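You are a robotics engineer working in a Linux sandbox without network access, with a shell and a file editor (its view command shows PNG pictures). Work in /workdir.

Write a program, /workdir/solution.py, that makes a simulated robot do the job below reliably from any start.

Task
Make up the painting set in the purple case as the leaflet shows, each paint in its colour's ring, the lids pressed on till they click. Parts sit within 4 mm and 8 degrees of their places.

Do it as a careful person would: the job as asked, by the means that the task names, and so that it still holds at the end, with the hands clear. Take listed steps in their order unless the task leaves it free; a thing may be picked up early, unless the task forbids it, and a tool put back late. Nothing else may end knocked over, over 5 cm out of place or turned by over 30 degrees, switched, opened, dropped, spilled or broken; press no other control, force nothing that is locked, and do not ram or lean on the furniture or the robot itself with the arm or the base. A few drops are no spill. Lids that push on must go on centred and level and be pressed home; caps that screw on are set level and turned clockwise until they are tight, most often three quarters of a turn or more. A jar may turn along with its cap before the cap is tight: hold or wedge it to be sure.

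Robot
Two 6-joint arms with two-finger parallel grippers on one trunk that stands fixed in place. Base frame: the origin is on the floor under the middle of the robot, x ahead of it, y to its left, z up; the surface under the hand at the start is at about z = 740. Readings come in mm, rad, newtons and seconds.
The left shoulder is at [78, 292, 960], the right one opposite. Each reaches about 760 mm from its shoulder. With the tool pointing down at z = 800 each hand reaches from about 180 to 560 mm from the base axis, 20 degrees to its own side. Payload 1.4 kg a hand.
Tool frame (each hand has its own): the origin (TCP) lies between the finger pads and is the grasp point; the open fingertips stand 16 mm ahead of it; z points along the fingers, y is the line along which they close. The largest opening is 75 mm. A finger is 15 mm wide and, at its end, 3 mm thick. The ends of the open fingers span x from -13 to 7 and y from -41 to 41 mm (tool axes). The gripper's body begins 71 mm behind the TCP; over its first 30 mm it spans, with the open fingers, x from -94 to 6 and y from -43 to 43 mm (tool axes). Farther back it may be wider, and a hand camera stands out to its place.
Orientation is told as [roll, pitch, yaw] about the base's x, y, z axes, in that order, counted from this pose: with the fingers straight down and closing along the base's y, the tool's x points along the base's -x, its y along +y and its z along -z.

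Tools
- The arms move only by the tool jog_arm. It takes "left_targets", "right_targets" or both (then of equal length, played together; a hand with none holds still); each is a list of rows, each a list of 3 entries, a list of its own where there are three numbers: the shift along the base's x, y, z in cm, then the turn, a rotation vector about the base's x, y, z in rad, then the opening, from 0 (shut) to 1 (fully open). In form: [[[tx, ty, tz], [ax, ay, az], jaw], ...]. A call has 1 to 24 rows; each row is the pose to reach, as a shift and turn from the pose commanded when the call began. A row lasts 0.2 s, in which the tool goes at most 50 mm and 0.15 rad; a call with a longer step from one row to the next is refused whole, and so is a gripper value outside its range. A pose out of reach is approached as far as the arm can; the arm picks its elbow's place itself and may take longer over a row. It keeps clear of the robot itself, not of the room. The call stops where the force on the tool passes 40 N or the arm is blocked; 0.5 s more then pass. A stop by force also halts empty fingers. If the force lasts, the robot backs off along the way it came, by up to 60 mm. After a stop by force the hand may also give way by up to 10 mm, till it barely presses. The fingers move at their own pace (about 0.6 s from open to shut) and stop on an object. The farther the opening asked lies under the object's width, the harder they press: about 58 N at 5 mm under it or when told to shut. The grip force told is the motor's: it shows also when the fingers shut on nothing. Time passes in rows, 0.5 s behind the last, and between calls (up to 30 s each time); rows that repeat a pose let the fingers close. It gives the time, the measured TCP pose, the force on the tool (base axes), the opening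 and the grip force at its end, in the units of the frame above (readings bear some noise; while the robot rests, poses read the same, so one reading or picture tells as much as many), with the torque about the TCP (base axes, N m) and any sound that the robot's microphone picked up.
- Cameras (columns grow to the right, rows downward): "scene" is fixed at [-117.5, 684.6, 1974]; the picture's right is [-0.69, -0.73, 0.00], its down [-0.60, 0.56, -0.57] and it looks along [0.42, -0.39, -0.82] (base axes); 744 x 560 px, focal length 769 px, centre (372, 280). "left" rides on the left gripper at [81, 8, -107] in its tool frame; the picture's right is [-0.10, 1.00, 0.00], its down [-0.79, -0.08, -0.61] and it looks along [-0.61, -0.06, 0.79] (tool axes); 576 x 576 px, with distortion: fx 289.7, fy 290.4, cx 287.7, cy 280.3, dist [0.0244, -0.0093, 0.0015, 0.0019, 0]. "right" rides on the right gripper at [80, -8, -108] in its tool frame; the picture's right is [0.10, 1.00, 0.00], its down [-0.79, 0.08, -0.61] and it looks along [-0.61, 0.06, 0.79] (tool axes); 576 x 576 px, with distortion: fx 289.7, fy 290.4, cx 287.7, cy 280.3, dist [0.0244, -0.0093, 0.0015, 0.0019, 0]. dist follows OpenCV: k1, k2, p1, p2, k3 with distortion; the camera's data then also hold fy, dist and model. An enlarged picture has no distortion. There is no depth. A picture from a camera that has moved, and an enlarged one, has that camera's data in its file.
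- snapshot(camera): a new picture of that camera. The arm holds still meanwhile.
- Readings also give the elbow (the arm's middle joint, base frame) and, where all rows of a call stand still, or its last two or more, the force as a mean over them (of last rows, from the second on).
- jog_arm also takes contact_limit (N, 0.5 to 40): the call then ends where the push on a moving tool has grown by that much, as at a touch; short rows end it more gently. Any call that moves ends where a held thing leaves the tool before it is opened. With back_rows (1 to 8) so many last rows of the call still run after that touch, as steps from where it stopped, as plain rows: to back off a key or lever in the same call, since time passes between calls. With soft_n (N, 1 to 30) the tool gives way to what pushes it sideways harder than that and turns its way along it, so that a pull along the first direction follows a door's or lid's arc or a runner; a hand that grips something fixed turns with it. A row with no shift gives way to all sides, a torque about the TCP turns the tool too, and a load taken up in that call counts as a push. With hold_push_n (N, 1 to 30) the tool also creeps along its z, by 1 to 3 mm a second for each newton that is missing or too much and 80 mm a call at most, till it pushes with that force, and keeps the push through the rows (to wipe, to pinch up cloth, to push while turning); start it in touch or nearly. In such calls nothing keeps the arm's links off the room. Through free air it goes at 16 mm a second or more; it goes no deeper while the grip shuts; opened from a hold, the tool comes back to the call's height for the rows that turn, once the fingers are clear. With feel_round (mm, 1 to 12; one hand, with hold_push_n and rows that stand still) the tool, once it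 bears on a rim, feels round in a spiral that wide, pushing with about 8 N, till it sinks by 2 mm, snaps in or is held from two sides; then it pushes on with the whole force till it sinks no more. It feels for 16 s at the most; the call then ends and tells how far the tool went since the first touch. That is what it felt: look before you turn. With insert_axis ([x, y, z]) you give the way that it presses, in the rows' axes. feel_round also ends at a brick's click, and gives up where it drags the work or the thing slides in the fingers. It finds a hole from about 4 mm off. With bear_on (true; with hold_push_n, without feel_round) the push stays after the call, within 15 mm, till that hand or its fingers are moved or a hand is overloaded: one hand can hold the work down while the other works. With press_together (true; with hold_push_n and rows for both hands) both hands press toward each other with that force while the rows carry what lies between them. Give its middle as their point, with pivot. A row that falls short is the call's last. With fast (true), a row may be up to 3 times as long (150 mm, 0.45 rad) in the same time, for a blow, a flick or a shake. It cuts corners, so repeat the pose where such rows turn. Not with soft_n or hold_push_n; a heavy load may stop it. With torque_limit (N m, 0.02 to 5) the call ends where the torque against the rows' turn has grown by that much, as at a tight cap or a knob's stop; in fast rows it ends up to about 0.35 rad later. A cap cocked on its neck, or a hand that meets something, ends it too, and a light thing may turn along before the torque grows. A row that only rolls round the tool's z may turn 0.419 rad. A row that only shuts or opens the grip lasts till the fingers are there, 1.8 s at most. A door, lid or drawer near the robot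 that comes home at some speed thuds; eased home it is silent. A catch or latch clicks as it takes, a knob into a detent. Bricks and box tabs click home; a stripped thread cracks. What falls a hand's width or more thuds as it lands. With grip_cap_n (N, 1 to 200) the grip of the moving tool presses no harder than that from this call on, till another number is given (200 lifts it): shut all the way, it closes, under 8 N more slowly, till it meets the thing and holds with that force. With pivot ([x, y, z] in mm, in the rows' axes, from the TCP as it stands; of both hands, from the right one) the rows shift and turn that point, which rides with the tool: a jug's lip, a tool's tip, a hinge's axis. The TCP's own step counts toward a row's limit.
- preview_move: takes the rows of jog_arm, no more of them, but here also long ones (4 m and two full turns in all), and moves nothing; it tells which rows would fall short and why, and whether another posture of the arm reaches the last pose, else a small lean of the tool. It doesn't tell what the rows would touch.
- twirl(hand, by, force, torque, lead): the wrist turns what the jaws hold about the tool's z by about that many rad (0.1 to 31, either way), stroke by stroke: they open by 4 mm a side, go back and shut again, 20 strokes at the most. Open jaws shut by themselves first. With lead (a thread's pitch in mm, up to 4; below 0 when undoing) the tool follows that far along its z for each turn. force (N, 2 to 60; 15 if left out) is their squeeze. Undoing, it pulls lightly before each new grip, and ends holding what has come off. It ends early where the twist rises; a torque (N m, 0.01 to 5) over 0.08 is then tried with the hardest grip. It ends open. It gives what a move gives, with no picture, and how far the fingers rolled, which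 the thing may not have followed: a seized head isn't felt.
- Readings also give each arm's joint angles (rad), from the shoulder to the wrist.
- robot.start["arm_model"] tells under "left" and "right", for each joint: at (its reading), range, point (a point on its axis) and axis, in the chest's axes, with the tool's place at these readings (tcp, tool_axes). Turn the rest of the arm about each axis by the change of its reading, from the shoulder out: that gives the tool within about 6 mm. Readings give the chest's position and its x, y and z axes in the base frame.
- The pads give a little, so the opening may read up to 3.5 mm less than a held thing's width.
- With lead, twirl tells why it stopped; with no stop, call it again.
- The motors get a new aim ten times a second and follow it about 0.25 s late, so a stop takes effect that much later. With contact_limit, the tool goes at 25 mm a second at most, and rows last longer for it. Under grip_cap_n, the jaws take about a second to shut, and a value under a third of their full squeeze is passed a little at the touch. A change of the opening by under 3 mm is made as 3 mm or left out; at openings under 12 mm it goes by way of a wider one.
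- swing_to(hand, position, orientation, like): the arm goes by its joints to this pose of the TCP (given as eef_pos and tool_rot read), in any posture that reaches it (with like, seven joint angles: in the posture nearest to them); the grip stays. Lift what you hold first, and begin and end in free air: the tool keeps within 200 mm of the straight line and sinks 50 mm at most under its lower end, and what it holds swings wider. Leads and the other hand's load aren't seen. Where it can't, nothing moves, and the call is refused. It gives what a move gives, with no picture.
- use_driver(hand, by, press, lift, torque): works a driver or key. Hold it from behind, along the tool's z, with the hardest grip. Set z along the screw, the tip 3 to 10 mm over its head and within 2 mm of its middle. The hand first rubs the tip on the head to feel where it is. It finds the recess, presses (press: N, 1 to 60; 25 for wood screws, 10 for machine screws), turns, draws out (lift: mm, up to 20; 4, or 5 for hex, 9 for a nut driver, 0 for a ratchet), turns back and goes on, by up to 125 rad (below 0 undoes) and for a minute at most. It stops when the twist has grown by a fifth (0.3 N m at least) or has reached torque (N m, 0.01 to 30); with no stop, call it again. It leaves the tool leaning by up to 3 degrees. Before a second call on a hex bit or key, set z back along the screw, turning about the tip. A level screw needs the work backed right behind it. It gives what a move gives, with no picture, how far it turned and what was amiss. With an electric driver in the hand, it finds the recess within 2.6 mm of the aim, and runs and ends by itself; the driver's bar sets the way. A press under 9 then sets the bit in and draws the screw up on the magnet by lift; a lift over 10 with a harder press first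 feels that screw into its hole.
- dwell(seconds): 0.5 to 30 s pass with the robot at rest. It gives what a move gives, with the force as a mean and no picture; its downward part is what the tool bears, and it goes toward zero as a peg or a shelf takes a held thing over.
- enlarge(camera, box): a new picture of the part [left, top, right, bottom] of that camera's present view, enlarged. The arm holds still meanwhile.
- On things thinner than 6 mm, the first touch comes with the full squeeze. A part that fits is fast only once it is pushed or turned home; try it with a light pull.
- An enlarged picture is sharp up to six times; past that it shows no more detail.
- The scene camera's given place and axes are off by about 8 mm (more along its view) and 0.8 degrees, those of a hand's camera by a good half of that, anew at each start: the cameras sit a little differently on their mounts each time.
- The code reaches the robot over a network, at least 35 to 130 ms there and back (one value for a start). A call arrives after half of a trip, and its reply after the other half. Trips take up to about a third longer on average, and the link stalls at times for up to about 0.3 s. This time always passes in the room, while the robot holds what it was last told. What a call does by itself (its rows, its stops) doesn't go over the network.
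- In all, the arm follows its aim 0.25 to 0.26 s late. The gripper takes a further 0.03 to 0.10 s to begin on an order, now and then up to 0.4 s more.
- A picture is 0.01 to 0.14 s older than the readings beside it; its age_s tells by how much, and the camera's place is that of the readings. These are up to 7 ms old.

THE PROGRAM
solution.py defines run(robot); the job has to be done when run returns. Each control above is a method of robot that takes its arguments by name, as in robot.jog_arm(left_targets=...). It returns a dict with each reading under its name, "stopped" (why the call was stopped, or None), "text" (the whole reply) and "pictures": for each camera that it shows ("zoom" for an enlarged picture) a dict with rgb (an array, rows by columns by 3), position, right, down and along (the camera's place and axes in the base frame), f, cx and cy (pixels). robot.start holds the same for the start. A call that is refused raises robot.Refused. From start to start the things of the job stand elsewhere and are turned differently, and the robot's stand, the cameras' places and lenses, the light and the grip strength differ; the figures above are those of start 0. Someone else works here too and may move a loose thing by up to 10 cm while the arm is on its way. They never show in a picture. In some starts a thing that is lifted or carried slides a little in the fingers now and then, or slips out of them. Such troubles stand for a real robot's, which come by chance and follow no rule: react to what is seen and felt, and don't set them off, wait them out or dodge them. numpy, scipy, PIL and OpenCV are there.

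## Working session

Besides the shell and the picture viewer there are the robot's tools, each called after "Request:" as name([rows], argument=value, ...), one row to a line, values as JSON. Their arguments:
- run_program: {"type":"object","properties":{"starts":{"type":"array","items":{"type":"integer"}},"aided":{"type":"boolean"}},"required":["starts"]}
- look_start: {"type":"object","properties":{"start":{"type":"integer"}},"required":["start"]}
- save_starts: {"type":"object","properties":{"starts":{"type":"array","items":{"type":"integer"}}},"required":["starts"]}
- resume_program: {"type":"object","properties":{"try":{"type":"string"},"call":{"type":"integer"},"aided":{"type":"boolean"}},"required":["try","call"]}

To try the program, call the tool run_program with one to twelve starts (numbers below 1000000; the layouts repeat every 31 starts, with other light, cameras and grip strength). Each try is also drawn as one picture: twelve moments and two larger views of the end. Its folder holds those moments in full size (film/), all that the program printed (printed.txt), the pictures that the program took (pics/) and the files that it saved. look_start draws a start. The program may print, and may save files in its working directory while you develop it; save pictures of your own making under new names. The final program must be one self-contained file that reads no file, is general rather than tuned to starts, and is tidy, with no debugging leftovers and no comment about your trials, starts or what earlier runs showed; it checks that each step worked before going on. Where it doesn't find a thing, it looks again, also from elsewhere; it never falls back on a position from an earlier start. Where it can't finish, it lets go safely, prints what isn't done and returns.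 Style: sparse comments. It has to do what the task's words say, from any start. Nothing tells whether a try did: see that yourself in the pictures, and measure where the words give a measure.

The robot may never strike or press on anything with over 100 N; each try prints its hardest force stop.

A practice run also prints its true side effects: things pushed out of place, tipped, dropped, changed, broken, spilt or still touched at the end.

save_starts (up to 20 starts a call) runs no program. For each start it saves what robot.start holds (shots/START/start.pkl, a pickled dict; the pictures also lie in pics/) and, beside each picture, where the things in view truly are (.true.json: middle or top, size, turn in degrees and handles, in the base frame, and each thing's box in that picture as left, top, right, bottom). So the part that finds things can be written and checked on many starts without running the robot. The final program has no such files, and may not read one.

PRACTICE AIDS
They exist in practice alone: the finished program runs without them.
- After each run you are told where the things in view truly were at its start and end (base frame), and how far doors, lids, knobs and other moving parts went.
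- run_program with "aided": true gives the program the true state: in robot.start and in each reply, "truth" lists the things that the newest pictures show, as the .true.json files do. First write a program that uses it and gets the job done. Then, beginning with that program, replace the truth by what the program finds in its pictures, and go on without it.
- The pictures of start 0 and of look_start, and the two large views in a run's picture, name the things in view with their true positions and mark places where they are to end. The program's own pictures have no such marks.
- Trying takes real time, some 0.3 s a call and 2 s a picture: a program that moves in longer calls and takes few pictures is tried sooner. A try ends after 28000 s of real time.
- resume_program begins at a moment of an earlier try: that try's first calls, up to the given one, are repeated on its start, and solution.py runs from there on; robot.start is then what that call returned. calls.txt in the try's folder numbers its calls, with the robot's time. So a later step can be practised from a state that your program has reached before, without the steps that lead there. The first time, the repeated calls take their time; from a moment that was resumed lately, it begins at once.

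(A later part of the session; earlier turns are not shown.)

```bash
cd /workdir && cat src/50_rig.py src/57_plan.py
```

```text
class Setback(Exception):
    """A step did not turn out as planned."""


class Rig:
    """Moves the arms and takes pictures in true, calibrated coordinates.

    The joints are soft: they stop short of their aim by LAG, and a force is made by aiming past the pose.
    Each joint is brought to a fine pose from one known side, from SLACK away."""
    LAG = np.array([2.8, 8.0, 3.0, 2.0, 3.5, 3.0]) / 1000
    SLACK = np.array([14.0, 26.0, 18.0, 18.0, 14.0, 14.0]) / 1000
    CREEP = np.array([1, 0.6, 0.35, 0.17, 0.05, 0])
    GIVE = 1 / np.array([80.0, 75.0, 80.0, 10.0, 10.0, 10.0]) + FLEX

    def __init__(self, robot):
        self.robot, self.pictures, self.clicks = robot, robot.start["pictures"], 0
        self.take(robot.start)
        self.aim, self.jaw = dict(self.read), dict.fromkeys(SIDE, 75.0)
        self.white = {name: View(picture).white for name, picture in self.pictures.items()}
        self.cal = Calibration({hand: inv(self.read[hand]) @ given_pose(self.pictures[hand]) for hand in SIDE})
        self.way, self.miss = np.ones(6), np.zeros(6)

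    def take(self, state):
        self.state = state
        turns = {hand: Rotation.from_euler("xyz", state[hand + "_tool_rot"]).as_matrix() for hand in SIDE}
        self.read = {hand: pose(state[hand + "_eef_pos"], turns[hand] @ DOWN) for hand in SIDE}

    def order(self, hand, control, arguments):
        try:
            self.take(control(**arguments))
        except self.robot.Refused as refusal:
            raise Setback(f"a move was refused: {refusal}")
        self.clicks += "snap" in self.state["text"]
        if self.state["stopped"]:
            self.aim[hand] = self.read[hand]
            raise Setback(self.state["stopped"])

    def q(self, hand):
        return np.delete(self.state[hand + "_joint angles"], 2)

    def opening(self, hand):
        return self.state[hand + "_opening"]

    def tool(self, hand):
        q = self.q(hand)
        return self.cal.tool(hand, q) @ inv(forward(hand, q)) @ self.read[hand]

    def sent(self, hand):
        return inverse(hand, self.aim[hand])[0]

    def joints(self, hand, T, least=0.3):
        """Joint angles for tool poses, drawn in to keep `least` mm of reach and the wrist's range, and off the trunk."""
        q, spare = self.cal.joints(hand, T)
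        inward = unit((root(hand) - T[..., :3, 3]) * [1, 1, 0])
        shift = inward * (least - spare).clip(0)[..., None] + vec(crowding(forward(hand, q)), 0, 0)
        for _ in range(8):
            q = self.cal.joints(hand, pose(shift) @ T)[0]
            shift = shift + inward * 130 * (q[..., 3:4] - HIGH[3]).clip(0)
        return q.clip(LOW, HIGH)

    def swing(self, hand, q):
        T = forward(hand, q)
        self.order(hand, self.robot.swing_to, dict(
            hand=hand, position=T[:3, 3].tolist(), like=np.insert(q, 2, 0).tolist(),
            orientation=Rotation.from_matrix(T[:3, :3] @ DOWN).as_euler("xyz").tolist()))
        self.aim[hand] = T

    def play(self, hand, rows, jaws=None, **options):
        """Goes through rows of joint angles."""
        jaws = np.broadcast_to(self.jaw[hand] if jaws is None else jaws, len(rows)).clip(0, 75)
        aims, last = [], self.aim[hand]
        for T, jaw in zip(forward(hand, np.clip(rows, LOW, HIGH)), jaws):
            x = between(last, T)
            n = int(max(norm(x[:3]) / 49.5, norm(x[3:]) / 0.145)) + 1
            aims, last = aims + [(nudged(last, x * k / n), jaw) for k in range(1, n + 1)], T
        while aims:
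            steps = [between(self.aim[hand], T) for T, _ in aims[:24]]
            steps = list(itertools.takewhile(lambda x: norm(x[3:]) < 2.4, steps))
            targets = [[(x[:3] / 10).tolist(), x[3:].tolist(), float(jaw / 75)] for x, (_, jaw) in zip(steps, aims)]
            self.order(hand, self.robot.jog_arm, {hand + "_targets": targets, **options})
            (self.aim[hand], self.jaw[hand]), aims = aims[len(steps) - 1], aims[len(steps):]
            if "out of reach" in self.state["text"]:
                note("OUT OF REACH", self.state["text"][-200:])  # dev
                self.swing(hand, self.q(hand).clip(LOW, HIGH))

    def route(self, hand, stations, step):
        """Rows from the present command through true tool poses, eased in and out at each."""
        rows, share = [self.sent(hand)], np.linspace(0, 1, 41)
        stations = [self.tool(hand)] + list(stations)
        room = [np.clip(self.cal.joints(hand, T)[1], 0.3, 12) for T in stations]
        room[1:-1] = np.maximum(room[1:-1], min(room[0], room[-1]) + 2)
        for A, B, ends in zip(stations, stations[1:], zip(room, room[1:])):
            q = self.joints(hand, sweep(hand, A, B, len(share)), np.interp(share, (0, 1), ends))
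            lead = np.where((len(rows) == 1) & (abs(q[20] - q[0]) > 0.005), np.sign(q[20] - q[0]) * self.LAG, rows[-1] - q[0])
            q = (q + (1 - share[:, None]) ** 2 * lead).clip(LOW, HIGH)
            dense = forward(hand, q)
            moves = np.array([between(S, T) for S, T in zip(dense, dense[1:])])
            cost = np.max([norm(moves[:, :3]) / step, norm(moves[:, 3:]) / 0.14, abs(np.diff(q, axis=0)).max(1) / 0.18], 0)
            cost = np.r_[0, np.cumsum(cost + 1e-6)]
            k = np.arange(int(cost[-1] + 2.2)) + 0.5
            marks = np.cumsum(np.minimum(np.minimum(k, k[::-1]) / 2.2, 1))
            rows += list(vec(*[np.interp(marks / marks[-1] * cost[-1], cost, c) for c in q.T]))
        return np.array(rows[1:])

    def move(self, hand, *stations, jaw=None, step=45.0, rest=0):
        rows = self.route(hand, stations, step)
        self.play(hand, np.r_[rows, np.tile(rows[-1], (rest, 1))], jaw)

    def arrive(self, hand, *stations, jaw=None, step=45.0):
        """Creeps onto the last pose from the sides that a descent from there keeps, and notes what it misses."""
        q = self.joints(hand, raised(stations[-1], np.array([0, -10])))
        self.way = np.where(q[1] - q[0] < -0.002, -1, 1)
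        rows = self.route(hand, stations, step)
        blend = np.linspace(0, 1, min(len(rows), 4) + 1)[1:, None]
        rows[-len(blend):] += blend * self.way * (self.LAG - self.SLACK)
        self.play(hand, np.r_[rows, q[0] + self.way * (self.LAG - self.SLACK * self.CREEP[:, None])], jaw)
        self.miss = between(self.tool(hand), self.cal.tool(hand, q[0])) * [0.7, 0.7, 0.7, 0, 0, 0]

    def descent(self, hand, T, top):
        """Rows that come straight down onto T from `top` mm above it, after `arrive`."""
        heights = np.r_[top + np.array([0, 0, -0.5, -1.5, -3]), np.linspace(top - 5, 2, max(int(top / 9), 1) + 1), 0.5, 0]
        fade = np.r_[1, self.CREEP, np.zeros(len(heights))][:len(heights), None]
        return self.joints(hand, raised(nudged(T, self.miss), heights)) + self.way * (self.LAG - self.SLACK * fade)

    def led(self, rows):
        """Rows that go on from a descent, each joint led by its lag in the way that it turns."""
        way, out = self.way, []
        for before, q in zip(rows, rows[1:]):
            way = np.where(abs(q - before) > 0.002, np.sign(q - before), way)
            out.append(q + way * self.LAG)
        return np.array(out)

    def push(self, hand, q, point, force):
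        """The change of aim that makes a point of the tool bear on things with this force, in N."""
        lever = (forward(hand, q + 1e-4 * np.eye(6)) - forward(hand, q)) @ np.r_[point, 1] / 0.1
        return self.GIVE * (np.asarray(force) @ lever[:, :3].T)

    def grip(self, hand, jaw, **options):
        self.play(hand, [self.sent(hand)], jaw, **options)

    def look(self, name, box=None):
        height, width = self.pictures[name]["rgb"].shape[:2]
        reply = self.robot.enlarge(camera=name, box=[float(b) for b in (box or (0, 0, width, height))])
        view = View(reply["pictures"]["zoom"], name, self.white[name])
        self.white[name] = view.white
        if name == "scene":
            for hand in SIDE:
                hide_arm(view, self.cal.camera(view), self.cal.base(hand) @ np.array(links(hand, self.q(hand))))
        else:
            view.q, view.opening = self.q(name), self.opening(name)
            self.read[name] = view.given @ inv(self.cal.mounts[name])
            hide_gripper(view, self.cal.mount(name), 1.5)
        return view

    def look_at(self, name, points):
        """An enlarged picture that takes in these points."""
        p = self.pictures[name]
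        cam = nudged(given_pose(p), self.cal.of("scene")) if name == "scene" else \
            self.tool(name) @ self.cal.mount(name)
        v = apply(inv(cam), points)
        size = np.array(p["rgb"].shape[1::-1])
        u = (p["f"] * v[:, :2] / np.maximum(v[:, 2:], 1) + [p["cx"], p["cy"]]).clip(0, size)
        half = size / 2 * max((np.ptp(u, axis=0) / size).max(), 1 / 6)
        middle = ((u.max(0) + u.min(0)) / 2).clip(half, size - half)
        return self.look(name, [*(middle - half), *(middle + half)])


HEADINGS = np.arange(36) * 10 * DEG
TILTS = np.array([0, 10, 19, 27, 34, 40, 45, 49, 52, 55, 58, 60, -14, -26, -36]) * DEG
PAD = resample(np.array([[5.7, 16.3], [-6.5, 16.3], [-46, -27.5], [5.7, -27.5]]), 0.5)
STOPOVER = 9.0
RELEASE = 8.0


def pad_span(tilt, height):
    """From the TCP: the pad's lowest level, and how far back and ahead it reaches within `height` above that."""
    Q = np.insert(PAD, 1, 0, axis=1) @ attitude(0, tilt).T
    low = Q[:, 2].min()
    x = Q[Q[:, 2] <= low + height, 0]
    return low, x.min(), x.max()


def pinch(P, N, back, ahead):
    """For pads from x = back to ahead closing along y: the middle, the width and how askew the contacts push."""
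    inside = (P[:, 0] > back) & (P[:, 0] < ahead)
    if inside.sum() < 8:
        return 0.0, 0.0, np.pi
    P, N = P[inside], N[inside]
    touch = [s * P[:, 1] > (s * P[:, 1]).max() - 0.35 for s in (1, -1)]
    width, (a, b) = np.ptp(P[:, 1]), [P[t, 0] for t in touch]
    skew = np.arctan2(max(a.min() - b.max(), b.min() - a.max(), 0), width)
    slope = max(np.arcsin(max(N[t, 0].min(), -N[t, 0].max(), 0)) for t in touch)
    return (P[:, 1].max() + P[:, 1].min()) / 2, width, max(skew, 0.7 * slope)


class Grasps:
    """The ways to hold a part, as arrays; `pose` is the tool in the part's frame.

    Those not marked `firm` hold a pot high and by its near side, only to bring it within reach."""

    def __init__(self, model):
        rows = list(self.of_brush() if model.name == "brush" else self.of_upright(model))
        self.pose, self.heading, self.tilt, self.width, self.opening, self.cost, self.firm = map(np.array, zip(*rows))
        if model.name == "brush":
            self.twins = pose((0, 0, 5)) @ pose(R=ry(np.arange(-6, 7) * 12 * DEG)) @ pose((0, 0, -5))
        else:
            n = model.symmetry or len(HEADINGS)
            self.twins = flat(0, 0, np.arange(n) * 2 * np.pi / n, 0)

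    @staticmethod
    def of_brush():
        for i in (9, 27):
            for j, tilt in enumerate(TILTS[:8]):
                low, back, ahead = pad_span(tilt, 4)
                for lean in np.arange(-4, 5) * 12 * DEG:
                    G = pose((0, 0, 5), rz(HEADINGS[i]) @ rx(lean)) @ pose((-(back + ahead) / 2, 0, -3.5 - low),
                                                                          attitude(0, tilt))
                    yield G, i, j, 10.0, 24.0, (lean / 0.5) ** 2, True

    @staticmethod
    def of_upright(model):
        rim, pot = resample(model.rim, 0.5), model.name in PAINTS
        foot = 3.0 if model.name == "lid" else 12.0 if pot else 7.0
        kinds = [(True, foot, (0, 3, -3, 6, -6) if model.symmetry else (0,))]
        kinds += [(False, 21.0, (shift,)) for shift in (0, -4, -7, -10, -12) if pot]
        for (j, tilt), (firm, foot, shifts) in itertools.product(enumerate(TILTS), kinds):
            if not firm and tilt < 50 * DEG:
                continue
            low, back, ahead = pad_span(tilt, min(model.height - 1.5 - foot, 9))
            _, far_back, far_ahead = pad_span(tilt, model.height + 2 - foot)
            half = min((ahead - back) / 2, 11)
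            middle = back + half
            for i, heading in enumerate(HEADINGS):
                P, N = rim @ rz(heading)[:2, :2], outward(rim) @ rz(heading)[:2, :2]
                options = []
                for shift in shifts:
                    pinches = [pinch(P, N, shift + e - half, shift + e + half) for e in (0, -1.5, 1.5)]
                    askew = np.mean([p[2] for p in pinches])
                    options.append(((askew / (13 * DEG)) ** 2 + (shift / 6) ** 2, shift, *pinches[0][:2]))
                cost, shift, y, width = min(options)
                x = shift - middle
                swept = P[(P[:, 0] > x + far_back - 3) & (P[:, 0] < x + far_ahead + 3), 1]
                if cost < 4 or not firm:
                    yield (pose(R=rz(heading)) @ pose((x, y, foot - low), attitude(0, tilt)), i, j, width,
                           min(2 * abs(swept - y).max() + 14, 75), (cost if firm else 4 + 2 * cost) + 2 * (tilt < 0), firm)


class Move:
    """One pick and place: `grasp` is the tool in the part's frame; `goal` is a pose in the case or on the table."""

    def __init__(self, hand, grasps, i, goal, place, cost):
        self.hand, self.index, self.goal, self.place, self.cost = hand, i, goal, place, cost
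        self.grasp, self.width, self.opening = grasps.pose[i], grasps.width[i], grasps.opening[i]
        self.firm, self.pull = grasps.firm[i], None


class Drag:
    """Shut fingertips on a flat part's top, at `grasp` in its frame, draw it along by `pull`."""

    def __init__(self, hand, grasp, pull, cost):
        self.hand, self.grasp, self.pull, self.cost = hand, grasp, pull, cost
        self.index, self.opening, self.place = None, 0.0, None


class Planner:
    def __init__(self, world):
        self.world, self.cal = world, world.cal
        self.grasps = {}

    def points(self, hand, T, opening):
        P, side = hand_points(self.cal.mount(hand))
        return apply(T, P) + (np.asarray(opening)[..., None] * side / 2)[..., None] * T[..., None, :3, 1]

    def maps(self, part):
        H = self.world.heights(part)
        return H, cv2.dilate(H, disc(1.5)), cv2.dilate(H, disc(4))

    def strain(self, hand, T, opening, maps):
        """The cost of standing at tool poses: infinite out of reach or in collision."""
        shape, T = T.shape[:-2], T.reshape(-1, 4, 4)
        opening, cost = np.broadcast_to(opening, shape).ravel(), np.full(len(T), np.inf)
        q, spare = inverse(hand, inv(self.cal.base(hand)) @ T)
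        i = np.flatnonzero((spare > 0.5) & (q > LOW - 0.15).all(1) & (q < HIGH + 0.15).all(1))
        q, spare[i] = self.cal.joints(hand, T[i])
        both = np.array([q, self.cal.joints(hand, raised(T[i], 50))[0]])
        room = np.delete(np.minimum(both - LOW, HIGH - both), 2, axis=2).min((0, 2), initial=9)
        ok = (room > 0.03) & (spare[i] > 0.5) & (q[:, 2] < 2.6) & (crowding(forward(hand, q)) == 0)
        i, room = i[ok], room[ok]
        for k in range(0, len(i), 2000):
            some = i[k:k + 2000]
            P = self.points(hand, T[some], opening[some])
            tight, wide = [self.world.clearance(H, P) for H in maps[1:]]
            cost[some] = np.where(tight < 0, np.inf, 2.0 * (wide < 0) + (2 - tight).clip(0))
        tilt = np.arccos((-T[i, 2, 2]).clip(-1, 1))
        cost[i] += (tilt / 0.75) ** 4 + 4 * (1 - room / 0.25).clip(0) ** 2 + 6 * (1 - spare[i] / 20).clip(0) ** 3
        return cost.reshape(shape)

    def plan(self, part, places, busy=None, before=None):
        """The first move of the cheapest way into one of the places, by way of the table where need be."""
        model, case, maps = part.model, self.cal.case(), self.maps(part)
        if model.name not in self.grasps:
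            self.grasps[model.name] = Grasps(model)
        g = self.grasps[model.name]
        goals = np.concatenate([home(model, place) @ g.twins for place in places])
        take, leave, target = {}, {}, {}
        for hand in SIDE:
            take[hand] = self.strain(hand, part.pose @ g.pose, g.opening, maps) + g.cost + 1.0 * (hand != busy)
            if before and before.hand == hand and before.index is not None:
                take[hand][before.index] -= 2
            kinds = np.flatnonzero(g.firm & ((g.heading == 0) | bool(model.symmetry)))
            T = raised(case @ goals, short_of_home(model))[:, None] @ g.pose[kinds]
            cost = 2 * self.strain(hand, T, g.width[kinds] + (2 if model.name == "brush" else RELEASE), maps)
            leave[hand], target[hand] = np.full(len(g.pose), np.inf), np.zeros((len(g.pose), 2), int)
            if model.symmetry:
                leave[hand][kinds], target[hand][kinds, 0] = cost.min(0), cost.argmin(0)
            else:
                for n, k in enumerate(kinds):
                    alike = g.firm & (g.tilt == g.tilt[k])
                    leave[hand][alike], target[hand][alike, 0] = cost[:, n].min(), cost[:, n].argmin()
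                    target[hand][alike, 1] = g.heading[alike]
        moves = []
        for hand in SIDE:
            i = (take[hand] + leave[hand]).argmin()
            k, back = target[hand][i]
            moves.append(Move(hand, g, i, goals[k] @ flat(0, 0, -HEADINGS[back], 0), places[k // len(g.twins)],
                              take[hand][i] + leave[hand][i]))
        if min(m.cost for m in moves) > STOPOVER:
            moves += self.by_table(model, g, maps, take, leave)
        best = min(moves, key=lambda m: m.cost)
        if not np.isfinite(best.cost) and model.name not in (*PAINTS, "brush"):
            best = min((self.drag(hand, part, g, maps) for hand in SIDE), key=lambda m: m.cost)
        return best if np.isfinite(best.cost) else None

    def by_table(self, model, g, maps, take, leave):
        spots = self.world.bare_spots(maps[0], model.radius + 12)
        if not len(spots):
            return []
        turned = (np.arange(len(HEADINGS))[:, None] + g.heading) % len(HEADINGS)
        costs = {}
        for hand in SIDE:
            table = np.full((len(spots), len(HEADINGS), len(TILTS), 2), np.inf, np.float32)
            for j, firm in set(zip(g.tilt, g.firm)):
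                alike = np.flatnonzero((g.tilt == j) & (g.firm == firm))
                i = alike[g.cost[alike].argmin()]
                T = flat(spots[:, :1], spots[:, 1:], HEADINGS - HEADINGS[g.heading[i]]) @ g.pose[i]
                table[:, :, j, int(firm)] = self.strain(hand, T, g.opening[alike].max(), maps)
            costs[hand] = table[:, turned, g.tilt, g.firm.astype(int)]
        to_go = dict(leave)
        for _ in range(3):
            onward = np.min([(costs[h] + to_go[h] + g.cost).min(2) for h in SIDE], 0) + STOPOVER
            via = {h: (costs[h] + onward[..., None]).reshape(-1, len(g.pose)) for h in SIDE}
            to_go = {h: np.minimum(leave[h], via[h].min(0)) for h in SIDE}
        moves = []
        for hand in SIDE:
            total = take[hand] + via[hand].min(0)
            i = total.argmin()
            spot, k = divmod(via[hand][:, i].argmin(), len(HEADINGS))
            moves.append(Move(hand, g, i, flat(*spots[spot], HEADINGS[k]), None, total[i]))
        return moves

    def drag(self, hand, part, g, maps):
        """The best way to draw a flat part over the table to where it can be taken."""
        inward = unit((root(hand) - part.pose[:3, 3]) * [1, 1, 0])
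        azimuth = np.arctan2(-inward[1], -inward[0])
        slants = np.array([0, 30, 45, 52, 57, 60, 63]) * DEG
        R = np.concatenate([attitude(azimuth, slants)] + [attitude(azimuth + s * np.pi / 2, 0, -s * slants) for s in (1, -1)])
        tips = R @ np.array([[x, y, 16.3] for x in (5.7, -6.5) for y in (-2.7, 2.7)]).T
        touch = np.c_[R[:, :2, 2] * 16.3, tips[:, 2].min(1)]
        T = pose(apply(part.pose, UP * part.model.height) + 3 * inward - touch, R)
        best = Drag(hand, None, None, np.inf)
        for angle, length in itertools.product(np.arange(-5, 7) * 30 * DEG, (30, 50, 75, 110)):
            pull = length * rz(angle) @ inward
            path = pose(np.linspace(0, 1, 8)[:, None] * pull)
            if self.world.clearance(maps[0], apply(path @ raised(part.pose, 3.5), lifted(part.model.rim * 1.2, 0))).min() < 0:
                continue
            onward = min((self.strain(h, path[-1] @ part.pose @ g.pose, g.opening, maps) + g.cost).min() for h in SIDE)
            cost = self.strain(hand, path[:, None] @ T, 0.0, maps).max(0) + min(onward, 30 - pull @ inward / 10) + length / 40
            if cost.min() < best.cost:
                best = Drag(hand, inv(part.pose) @ T[cost.argmin()], pull, cost.min())
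        return best


def short_of_home(model):
    """How far above its end a part is let go, so that the fingers stay off the case."""
    return 3.0 if model.name in FIGURES or model.name == "brush" else 0.0
```

```bash
cd /workdir && cat src/36_parts.py src/35_gripper.py
```

```text
class Upright:
    """A part with upright walls, in its own frame: z from its foot, turned as it lies in the case."""
    GRID = 0.25

    def __init__(self, name, rim, height, rounding, symmetry, colour="white"):
        self.name, self.height, self.rounding, self.symmetry, self.colour = name, height, rounding, symmetry, colour
        self.spin = 0 if symmetry else 2
        self.rim = resample(rim, 1.5)
        self.out = outward(self.rim)
        self.radius = norm(self.rim).max()
        self.layers = [("white", lifted(self.rim, z)) for z in np.linspace(0, height - rounding / 2, 7)]
        inside = np.zeros((320, 320), np.uint8)
        cv2.fillPoly(inside, [np.round((rim / self.GRID + 159.5) * 16).astype(np.int32)], 1, shift=4)
        self.depth = cv2.distanceTransform(inside, cv2.DIST_L2, 5) * self.GRID

    def blocks(self, P, eye):
        """Whether the lines of sight through the points P pass through the part."""
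        z = np.linspace(0.1, self.height - 0.1, 40)
        d = P - eye
        d[:, 2] = np.minimum(d[:, 2], -0.05 * norm(d[:, :2]))
        xy = P[:, None, :2] + d[:, None, :2] * ((z - P[:, 2:]) / d[:, 2:])[..., None]
        inset = self.rounding - np.sqrt(self.rounding ** 2 - np.maximum(z - self.height + self.rounding, 0) ** 2)
        return (sample(self.depth, xy / self.GRID + 159.5) > inset + 0.3).any(1)

    def edges(self, eye):
        """The outline as seen from eye: points, tangents, inward directions and the colours inside."""
        N = lifted(self.out, 0)
        along, r = np.cross(UP, N), self.rounding
        centre = lifted(self.rim, self.height - r) - r * N
        ray = unit(centre - eye)
        away = (ray * N).sum(1)
        top = unit(N * abs(ray[:, 2:]) + UP * abs(away)[:, None])
        near = away < 0
        P = np.where(near[:, None], lifted(self.rim, 0), centre + r * top)
        N = np.where(near[:, None], unit(N - UP), top)
        grazing = np.flatnonzero(near != np.roll(near, 1))
        for z in np.arange(2, self.height - r, 1.5):
            P = np.r_[P, lifted(self.rim[grazing], z)]
            N, along = np.r_[N, lifted(self.out[grazing], 0)], np.r_[along, np.tile(UP, (len(grazing), 1))]
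        free = ~self.blocks(P + 0.6 * N, eye)
        return P[free], along[free], -N[free], np.zeros((free.sum(), 3))

    def creases(self, eye):
        return self.edges(eye)[:2]


class Pot(Upright):
    LABEL, NECK, MOUTH, PAINT = 0.9, 21.0, 13.33, 27.7

    def __init__(self, colour):
        super().__init__(colour, circle(15, 96), 30.0, 1.6, 0, colour)
        hue = "red" if colour == "pink" else colour
        self.layers = [(hue if z < self.NECK else "white", lifted(self.rim, z)) for z in (0, 7, 14, 20, 21, 25, 30)]
        self.layers.append((hue, lifted(circle(12.8), 29.3)))

    def edges(self, eye):
        P, along, inward, tints = super().edges(eye)
        P[:, 2] = np.maximum(P[:, 2], self.LABEL)
        tints[P[:, 2] < self.NECK] = TINT[self.colour]
        N = lifted(circle(1, 56), 0)
        facing = (N * unit(eye * [1, 1, 0])).sum(1)
        band = (facing > 0.3) & (norm(eye[:2]) > 0.2 * eye[2])
        mouth = N * self.MOUTH + UP * np.where(facing > 0, 30, self.PAINT)[:, None]
        steep = eye[2] - 30 > np.where(facing > 0, 0.1, 0.6) * norm(eye[:2])
        more = np.r_[(N * 15 + UP * self.NECK)[band], mouth[steep]]
        around = np.cross(UP, unit(more * [1, 1, 0]))
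        into = np.where(more[:, 2:] == self.NECK, -UP, np.cross(UP, around))
        return (np.r_[P, more], np.r_[along, around], np.r_[inward, into],
                np.r_[tints, np.tile(TINT[self.colour], (len(more), 1))])

    def creases(self, eye):
        return turned_lines(eye, 15, (self.LABEL, self.NECK, 29), ((14.1, 30), (self.MOUTH, 30)))


class Lid(Upright):
    def __init__(self):
        super().__init__("lid", circle(17.5, 96), 11.7, 1.3, 0)


def turned_lines(eye, radius, levels, on_top):
    """The lines on a round part that show from eye, as points and tangents."""
    N = lifted(circle(1, 72), 0)
    near = N[N @ unit(eye * [1, 1, 0]) > 0.35]
    rings = [near * radius + z * UP for z in levels] + [N * r + z * UP for r, z in on_top if eye[2] > z + 8]
    P = np.concatenate(rings)
    turn_off = np.arccos(min(radius / norm(eye[:2]), 1))
    z = np.arange(levels[0] + 1, levels[-1], 1.0)
    sides = np.concatenate([radius * rz(a) @ unit(eye * [1, 1, 0]) + z[:, None] * UP for a in (turn_off, -turn_off)])
    return np.r_[P, sides], np.r_[unit(np.cross(UP, P)), np.tile(UP, (len(sides), 1))]


class Brush:
    """Lies along y with its bristles ahead."""
    name, symmetry, spin, height, radius = "brush", 1, 1, 10.0, 63.0
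    END, FERRULE, BRISTLES, TIP = -62.5, 27.5, 44.5, 62.5

    def __init__(self):
        self.rim = resample(np.array([[5, self.END], [5, self.TIP], [-5, self.TIP], [-5, self.END]]), 2.5)
        self.out = outward(self.rim)
        spans = (("red", self.END, self.FERRULE), ("grey", self.FERRULE, self.BRISTLES), ("tan", self.BRISTLES, 60))
        self.layers = [(hue, np.array([[w, a, z], [w, b, z], [-w, b, z], [-w, a, z]]))
                       for w, z in ((3.5, 1.5), (5, 5), (3.5, 8.5)) for hue, a, b in spans]

    def edges(self, eye):
        axis = np.array([0.0, 1.0, 0.0])
        y = np.arange(self.END + 2, self.FERRULE - 1, 2.0)
        centre = vec(0, np.r_[y, y], 5)
        N = unit(np.cross(centre - eye, axis)) * np.repeat([1, -1], len(y))[:, None]
        parts = [(centre + 5 * N, np.tile(axis, (len(N), 1)), -N)]
        ring = np.insert(circle(1, 40), 1, 0, axis=1)
        facing = ring @ unit((eye - [0, 0, 5]) * [1, 0, 1])
        for y, inward, shown in ((self.FERRULE, -axis, facing > 0.3),
                                 (self.END, axis, facing * np.sign(eye[1] - self.END) > 0.3)):
            parts.append((5 * ring[shown] + [0, y, 5], np.cross(ring[shown], axis), np.tile(inward, (shown.sum(), 1))))
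        P, along, inward = [np.concatenate(p) for p in zip(*parts)]
        return P, along, inward, np.tile(TINT["handle"], (len(P), 1))

    def creases(self, eye):
        return self.edges(eye)[:2]


class Sunk:
    """A part of which only what stands above a level shows."""

    def __init__(self, model, depth):
        self.whole, self.depth, self.name, self.spin = model, depth, model.name, model.spin

    def edges(self, eye):
        edges = self.whole.edges(eye)
        return [e[edges[0][:, 2] > self.depth] for e in edges]


def shrunk(P, by):
    P = resample(P, 0.5)
    Q = P - by * outward(P)
    return Q[norm(Q[:, None] - P).min(1) > by - 0.03]


MODELS = {name: Upright(name, shrunk(outline(POCKETS[name]), 1.05), height, rounding, symmetry)
          for name, height, rounding, symmetry in (("star", 16.7, 2.4, 5), ("butterfly", 16.1, 2.0, 1),
                                                   ("daisy", 16.1, 2.7, 6), ("frog", 16.7, 2.0, 1),
                                                   ("heart", 18.4, 1.8, 1), ("paw", 15.9, 1.7, 1))}
MODELS.update({colour: Pot(colour) for colour in PAINTS})
MODELS.update(lid=Lid(), brush=Brush())


def off_white(logs, white):
    d = logs - white
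    return np.hypot(greenness(d), 0.25 * (d[..., 0] - d[..., 2]))


def hue_maps(logs, white):
    """For each hue, from -1 to 1, how much the pixels look like it."""
    c, light = chroma(logs - white), (logs - white).mean(-1)
    plain = (0.085 - off_white(logs, white)) / 0.04
    maps = {"white": np.minimum(plain, (light + 0.95) / 0.15), "grey": plain + 0.5,
            "tan": np.minimum((c[..., 0] - c[..., 2] - 0.12) / 0.1, (c[..., 0] - c[..., 1] + 0.02) / 0.03)}
    for hue, tint, least in (("red", "handle", 0.2), ("yellow", "yellow", 0.6), ("green", "green", 0.33),
                             ("blue", "blue", 0.3)):
        amount = c @ unit(TINT[tint])
        maps[hue] = np.minimum((amount - least) / 0.08, (amount / (norm(c) + 1e-6) - 0.82) / 0.06)
    return {hue: m.clip(-1, 1).astype(np.float32) for hue, m in maps.items()}


def match(view, cam, spot, choices, span):
    """Slides silhouettes over the picture round a spot. Gives (score, model, pose), the best first."""
    middle = np.r_[spot[:2], spot[2] + 8]
    centre, scale = view.project(cam, middle), view.f / max((middle - cam[:3, 3]) @ cam[:3, 2], 30)
    half = int(max(model.radius for model, _ in choices) * 1.25 + 14)
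    steps = np.arange(-half - span, half + span + 1)
    u = centre + scale * vec(*np.meshgrid(steps, steps))
    shown = view.shows(u)
    maps = {hue: m * shown for hue, m in hue_maps(sample(view.log, u), view.white).items()}
    found = []
    for model, yaw in choices:
        T = flat(*spot[:2], yaw, spot[2])
        hues = sorted({hue for hue, _ in model.layers})
        drawn = np.zeros((2 * half + 1, 2 * half + 1), np.uint8)
        for hue, P in model.layers:
            corners = ((view.project(cam, apply(T, P)) - centre) / scale + half).clip(-999, 999)
            cv2.fillPoly(drawn, [np.round(corners * 8).astype(np.int32)], hues.index(hue) + 1, shift=3)
        score = sum(cv2.matchTemplate(maps[hue], (drawn == i + 1).astype(np.float32), cv2.TM_CCORR)
                    for i, hue in enumerate(hues))
        _, best, _, at = cv2.minMaxLoc(score)
        T[:2, 3] = view.ground(cam, centre + scale * (np.array(at) - span), middle[2])[:2]
        found.append((best, model, T))
    return sorted(found, key=lambda f: -f[0])


class Fit:
    """A part's pose fitted to its edges in a picture, with the share of the visible edge that agrees."""

    def __init__(self, view, cam, model, guess, prior, reaches=(4, 2.5, 1.5, 1), start=None):
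        self.model, self.pose = model, guess if start is None else start
        self.share, self.shown, self.information, self.points = 0.0, 0.0, np.zeros((6, 6)), np.zeros((0, 2))
        scale = view.f / max((guess[:3, 3] - cam[:3, 3]) @ cam[:3, 2], 30)
        if model.spin:
            axis = np.r_[0, 0, 0, guess[:3, model.spin]]
            prior = prior + 1e6 * np.outer(axis, axis)
        self.guess, self.prior = guess, prior
        for reach in reaches:
            eye = inv(self.pose) @ cam
            P, along, inward, tints = model.edges(eye[:3, 3])
            u, n = view.normals(eye, P, along, inward)
            shown = view.shows(u) & view.shows(u - 3 * n)
            if shown.sum() < 12:
                self.share = 0.0
                return
            P, u, n, tints = apply(self.pose, P[shown]), u[shown], n[shown], tints[shown]
            pixels = max(round(reach * scale), 3)
            offset, strength, _, _ = scan(view, u, n, pixels, lambda c: self.likeness(c, tints, view.white))
            ok = (strength > 0.025) & view.shows(u + (offset[:, None] - 2) * n)
            g = view.slopes(cam, P[ok], n[ok])
            x, H, r = robust_step(np.c_[g, np.cross(P[ok] - self.pose[:3, 3], g)], offset[ok], prior,
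                                  between(self.pose, guess), max(0.6, 0.25 * scale, pixels / 5))
            self.pose, self.information = nudged(self.pose, x), H / 4
            self.share = np.exp(-0.5 * (r / max(0.8, 0.45 * scale)) ** 2).sum() / len(u)
            self.shown, self.points = shown.mean(), u[ok] + offset[ok, None] * n[ok]

    def sharpen(self, view, cam):
        """Moves the pose onto the sharpest lines nearby, trying several distances from the camera."""
        for ranges in ((0, -1.5, 1.5, -3, 3, -5, 5), (0,)):
            eye, middle = inv(self.pose) @ cam, apply(self.pose, UP * self.model.height / 2)
            scale = view.f / ((middle - cam[:3, 3]) @ cam[:3, 2])
            P, along = self.model.creases(eye[:3, 3])
            u, n = view.normals(eye, P, along, along)
            shown = view.shows(u)
            if shown.sum() < 12:
                return self
            P, u, n = apply(self.pose, P[shown]), u[shown], n[shown]
            offsets, weights = ridges(view, u, n, max(1.1 * scale, 3))
            g = view.slopes(cam, P, n)
            J = np.c_[g, np.cross(P - self.pose[:3, 3], g)]
            pull, tries = between(self.pose, self.guess), []
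            for further in ranges:
                x = np.r_[further * unit(middle - cam[:3, 3]), 0, 0, 0]
                for spread in np.maximum(scale * np.array([0.22, 0.15, 0.1, 0.07, 0.07, 0.07]), 0.5):
                    near = weights * np.exp(-0.5 * ((offsets - (J @ x)[:, None]) / spread) ** 2)
                    w = near / (near.sum(1, keepdims=True) + 0.15) / (2 * spread) ** 2
                    x = np.linalg.solve(J.T @ (J * w.sum(1)[:, None]) + self.prior,
                                        J.T @ (w * offsets).sum(1) + self.prior @ pull)
                tries.append((np.log1p(near.sum(1) / 0.15).sum() / 4 - 0.5 * (x - pull) @ self.prior @ (x - pull), x))
            self.pose = nudged(self.pose, max(tries, key=lambda t: t[0])[1])
        return self

    @staticmethod
    def likeness(logs, tints, white):
        pale = 0.3 * np.minimum((logs - white).mean(-1) + 0.7, 0) - np.minimum(off_white(logs, white), 0.3)
        coloured = 0.4 * ((logs - white) * unit(tints)[:, None]).sum(-1)
        return np.where(tints.any(1)[:, None], coloured, pale)


LYING = stiffness([15, 15, 3], [1.5, 1.5, 15])
ASKEW = stiffness([15, 15, 4], [9, 9, 15])
FAR_OFF = stiffness([15, 15, 0.1], [0.5, 0.5, 15])


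def paint_of(view, cam, T):
    """Tells red from pink by the deepest colour, as glare pales the paint."""
    side = 15 * unit((cam[:3, 3] - T[:3, 3]) * [1, 1, 0])
    depth = 0
    for P in (lifted(circle(7, 12), 28), np.array([rz(a) @ side + z * UP for a in (-0.5, 0, 0.5) for z in (8, 12, 16)])):
        u = view.project(cam, T[:3, 3] + P)
        logs = sample(view.log, u[None])[0]
        depth = max(depth, np.median((logs[:, 0] - logs[:, 1]) * view.shows(u)))
    return "red" if depth > 0.92 else "pink"


def best_fit(view, cam, spot, choices, span, prior, tries=4):
    view = view.about(cam, spot, 70)
    fits, found = [], match(view, cam, spot, choices, span)
    for score, model, T in found:
        if score < max(60, 0.7 * found[0][0]) or len(fits) == tries:
            break
        period = 2 * np.pi / max(model.symmetry, 1)
        if not any(f.model is model and abs(wrap(yaw_of(f.pose) - yaw_of(T), period)) < 16 * DEG for f in fits):
            fits.append(Fit(view, cam, model, T, prior))
            fits[-1].merit = fits[-1].share + 0.5 * score / found[0][0]
    best = max(fits, key=lambda f: f.merit, default=None)
    if best is None or best.share < 0.6 or best.shown < 0.5:
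        return None
    if best.model.name in ("red", "pink"):
        best.model = MODELS[paint_of(view, cam, best.pose)]
    return best


def turns_of(model):
    period = 360 / model.symmetry if model.symmetry else 1
    return [(model, a * DEG) for a in np.arange(0, period, 12)]


def detect(view, cam, low, high, skip, fit_at):
    """All the parts that show between two corners of the table, but for spots that `skip` turns down."""
    step = 2.0
    logs, shown, P = view.plan_view(cam, TABLE + 14, low, high, step)
    maps = {hue: np.where(shown, m, -1).astype(np.float32) for hue, m in hue_maps(logs, view.white).items()}
    reach = norm(vec(*np.mgrid[-30:31, -30:31])) * step
    disc, ring = [m.astype(np.float32) / m.sum() for m in (reach <= 11, abs(reach - 52) < 8)]
    thing = cv2.filter2D(np.max([maps[hue] for hue in ("white", "red", "yellow", "green", "blue")], 0), -1, disc)
    bare = shown & (table_green(logs) | (logs.mean(-1) < view.light - 0.8))
    thing[cv2.filter2D(bare.astype(np.float32), -1, ring) < 0.25 * cv2.filter2D(shown.astype(np.float32), -1, ring)] = -1
    thing = cv2.GaussianBlur(thing, (0, 0), 3)
    choices = [c for name, model in MODELS.items() if name not in ("pink", "brush") for c in turns_of(model)]
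    fits = []
    for _ in range(40):
        i = np.unravel_index(thing.argmax(), thing.shape)
        if thing[i] < 0.25:
            break
        fit = None if skip(P[i]) else fit_at(view, P[i][:2], choices, 16)
        thing[norm(P - P[i]) < 22] = -1
        if fit and not any(norm(f.pose[:2, 3] - fit.pose[:2, 3]) < 20 for f in fits):
            fits.append(fit)
            thing[norm(P[..., :2] - fit.pose[:2, 3]) < fit.model.radius + 6] = -1
    count, labels = cv2.connectedComponents((maps["red"] > 0).astype(np.uint8))
    for label in range(1, count):
        points = P[labels == label]
        if 80 < len(points) < 600 and not skip(points.mean(0)):
            middle, (w, h), angle = cv2.minAreaRect(points[:, :2].astype(np.float32))
            if max(w, h) > 50 and min(w, h) < 35:
                yaw = angle * DEG + (w > h) * np.pi / 2
                fits.append(fit_at(view, np.array(middle), [(MODELS["brush"], yaw + a) for a in (0, np.pi)], 35))
    return [f for f in fits if f]


# A finger's corners in the tool frame, with y counted outward from its pad.
FINGER_BACK = np.array([[5.7, 2.7, 16.0], [5.7, 7.0, -10.5], [5.7, 24.3, -51.5]])
FINGER_PAD = np.array([[5.3, 0.2, 16.5], [-6.5, 0.1, 16.2], [-18.5, 0.1, 2.5], [-46, 1.9, -27.5]])


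def on_finger(P, side, opening):
    return (np.asarray(P, float) + [0, opening / 2, 0]) * [1, side, 1]


def along_line(corners, step):
    s = np.r_[0, np.cumsum(norm(np.diff(corners, axis=0)))]
    t = np.linspace(0, s[-1], int(s[-1] / step) + 2)
    return vec(*[np.interp(t, s, c) for c in corners.T])


def hide_gripper(view, mount, margin):
    view.hidden[:] = 0
    grow = margin * view.f / 130
    tip = np.r_[FINGER_BACK[:2], FINGER_PAD[:3]]
    base = np.r_[FINGER_BACK[1:], FINGER_PAD[2:], [[5.7, 28, -64], [-70, 2, -58], [5.7, 0, -64]]]
    for side in (-1, 1):
        for P in (tip, base):
            view.hide(view.project(mount, on_finger(P, side, view.opening)), grow)
    view.hide(view.project(mount, [[x, y, z] for y in (-66, 66) for x, z in ((6, -53), (10, -125))]), grow)


def align_fingers(view, mount, reaches):
    """Fits the camera's pose in the tool frame to the fingers' outlines; gives it and its information matrix."""
    parts = []
    for side in (-1, 1):
        for line, inward in ((FINGER_BACK, (0, -1, 0)), (FINGER_PAD, (0, 1, 0)),
                             (np.array([[5.5, 0.9, 16.4], [5.5, 1.9, 16.4]]), (0, 0, -1))):
            P = on_finger(along_line(line, 1.5 if len(line) > 2 else 0.2), side, view.opening)
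            P = P[1:-1][(P[1:-1, 2] > -40) & (P[1:-1, 0] > -36)]
            parts.append((P, unit(np.gradient(P, axis=0)), np.tile(np.multiply(inward, [1, side, 1]), (len(P), 1))))
    P, along, inward = [np.concatenate(p) for p in zip(*parts)]
    first, H = mount, None
    for reach in reaches:
        u, n = view.normals(mount, P, along, inward)
        offset, strength, _, behind = scan(view, u, n, reach, lambda c: -np.minimum(c.max(2), 4.7))
        ok = (strength > 0.2) & (abs(chroma(behind)).max(1) < 0.2)
        if ok.sum() < 40:
            return first, None
        g = view.slopes(mount, P[ok], n[ok])
        x, H, r = robust_step(-np.c_[g, np.cross(P[ok] - mount[:3, 3], g)], offset[ok], stiffness(4, 0.4),
                              between(mount, first), max(0.5, reach / 5))
        mount = nudged(mount, x)
    return mount, H / 6 if (abs(r) < 1).sum() > 0.45 * len(P) else None


def hide_arm(view, cam, frames):
    ball = np.r_[np.eye(3), -np.eye(3), unit(np.indices((2, 2, 2)).reshape(3, -1).T - 0.5)]
    joints = list(frames[:5, :3, 3]) + list(apply(frames[5], [[-44, 0, -70], [0, 0, -20]]))
    for A, B in zip(joints, joints[1:]):
        P = np.r_[A + 55 * ball, B + 55 * ball]
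        if ((P - cam[:3, 3]) @ cam[:3, 2]).min() > 30:
            view.hide(view.project(cam, P))


def hand_points(mount):
    """Points on the hand's outside, and for each the way it goes along y as the fingers open."""
    finger = [along_line(line, step) for line, step in (
        (np.r_[FINGER_BACK, [[5.7, 28, -64]]], 6), (np.array([[5.7, 0, 16.3], [5.7, 0, -40]]), 8),
        (np.array([[5.7, 2.7, 16.3], [-7, 2.7, 16.3], [-19, 5, 2.5], [-72, 20, -56]]), 6),
        (np.array([[5.7, 0, 16.3], [-7, 0, 16.3], [-19, 0, 2.5], [-72, 2, -56]]), 8))]
    finger = np.concatenate(finger)
    body = [along_line(np.array([[x, -45, z], [x, 45, z]]), 15) for x, z in ((7, -56), (7, -100), (-94, -71))]
    body.append(np.array([[-85, y, z] for y in (-35, 35) for z in (-120, -180, -240)]))
    camera = [apply(mount, along_line(np.array([[-14, -10, z], [14, -10, z]]), 7)) for z in (1, -10, -22)]
    camera.append(apply(mount, [[x, 12, z] for x in (-14, 14) for z in (1, -22)]))
    fixed = np.concatenate(body + camera)
    return (np.r_[finger, finger * [1, -1, 1], fixed],
            np.r_[np.ones(len(finger)), -np.ones(len(finger)), np.zeros(len(fixed))])
```

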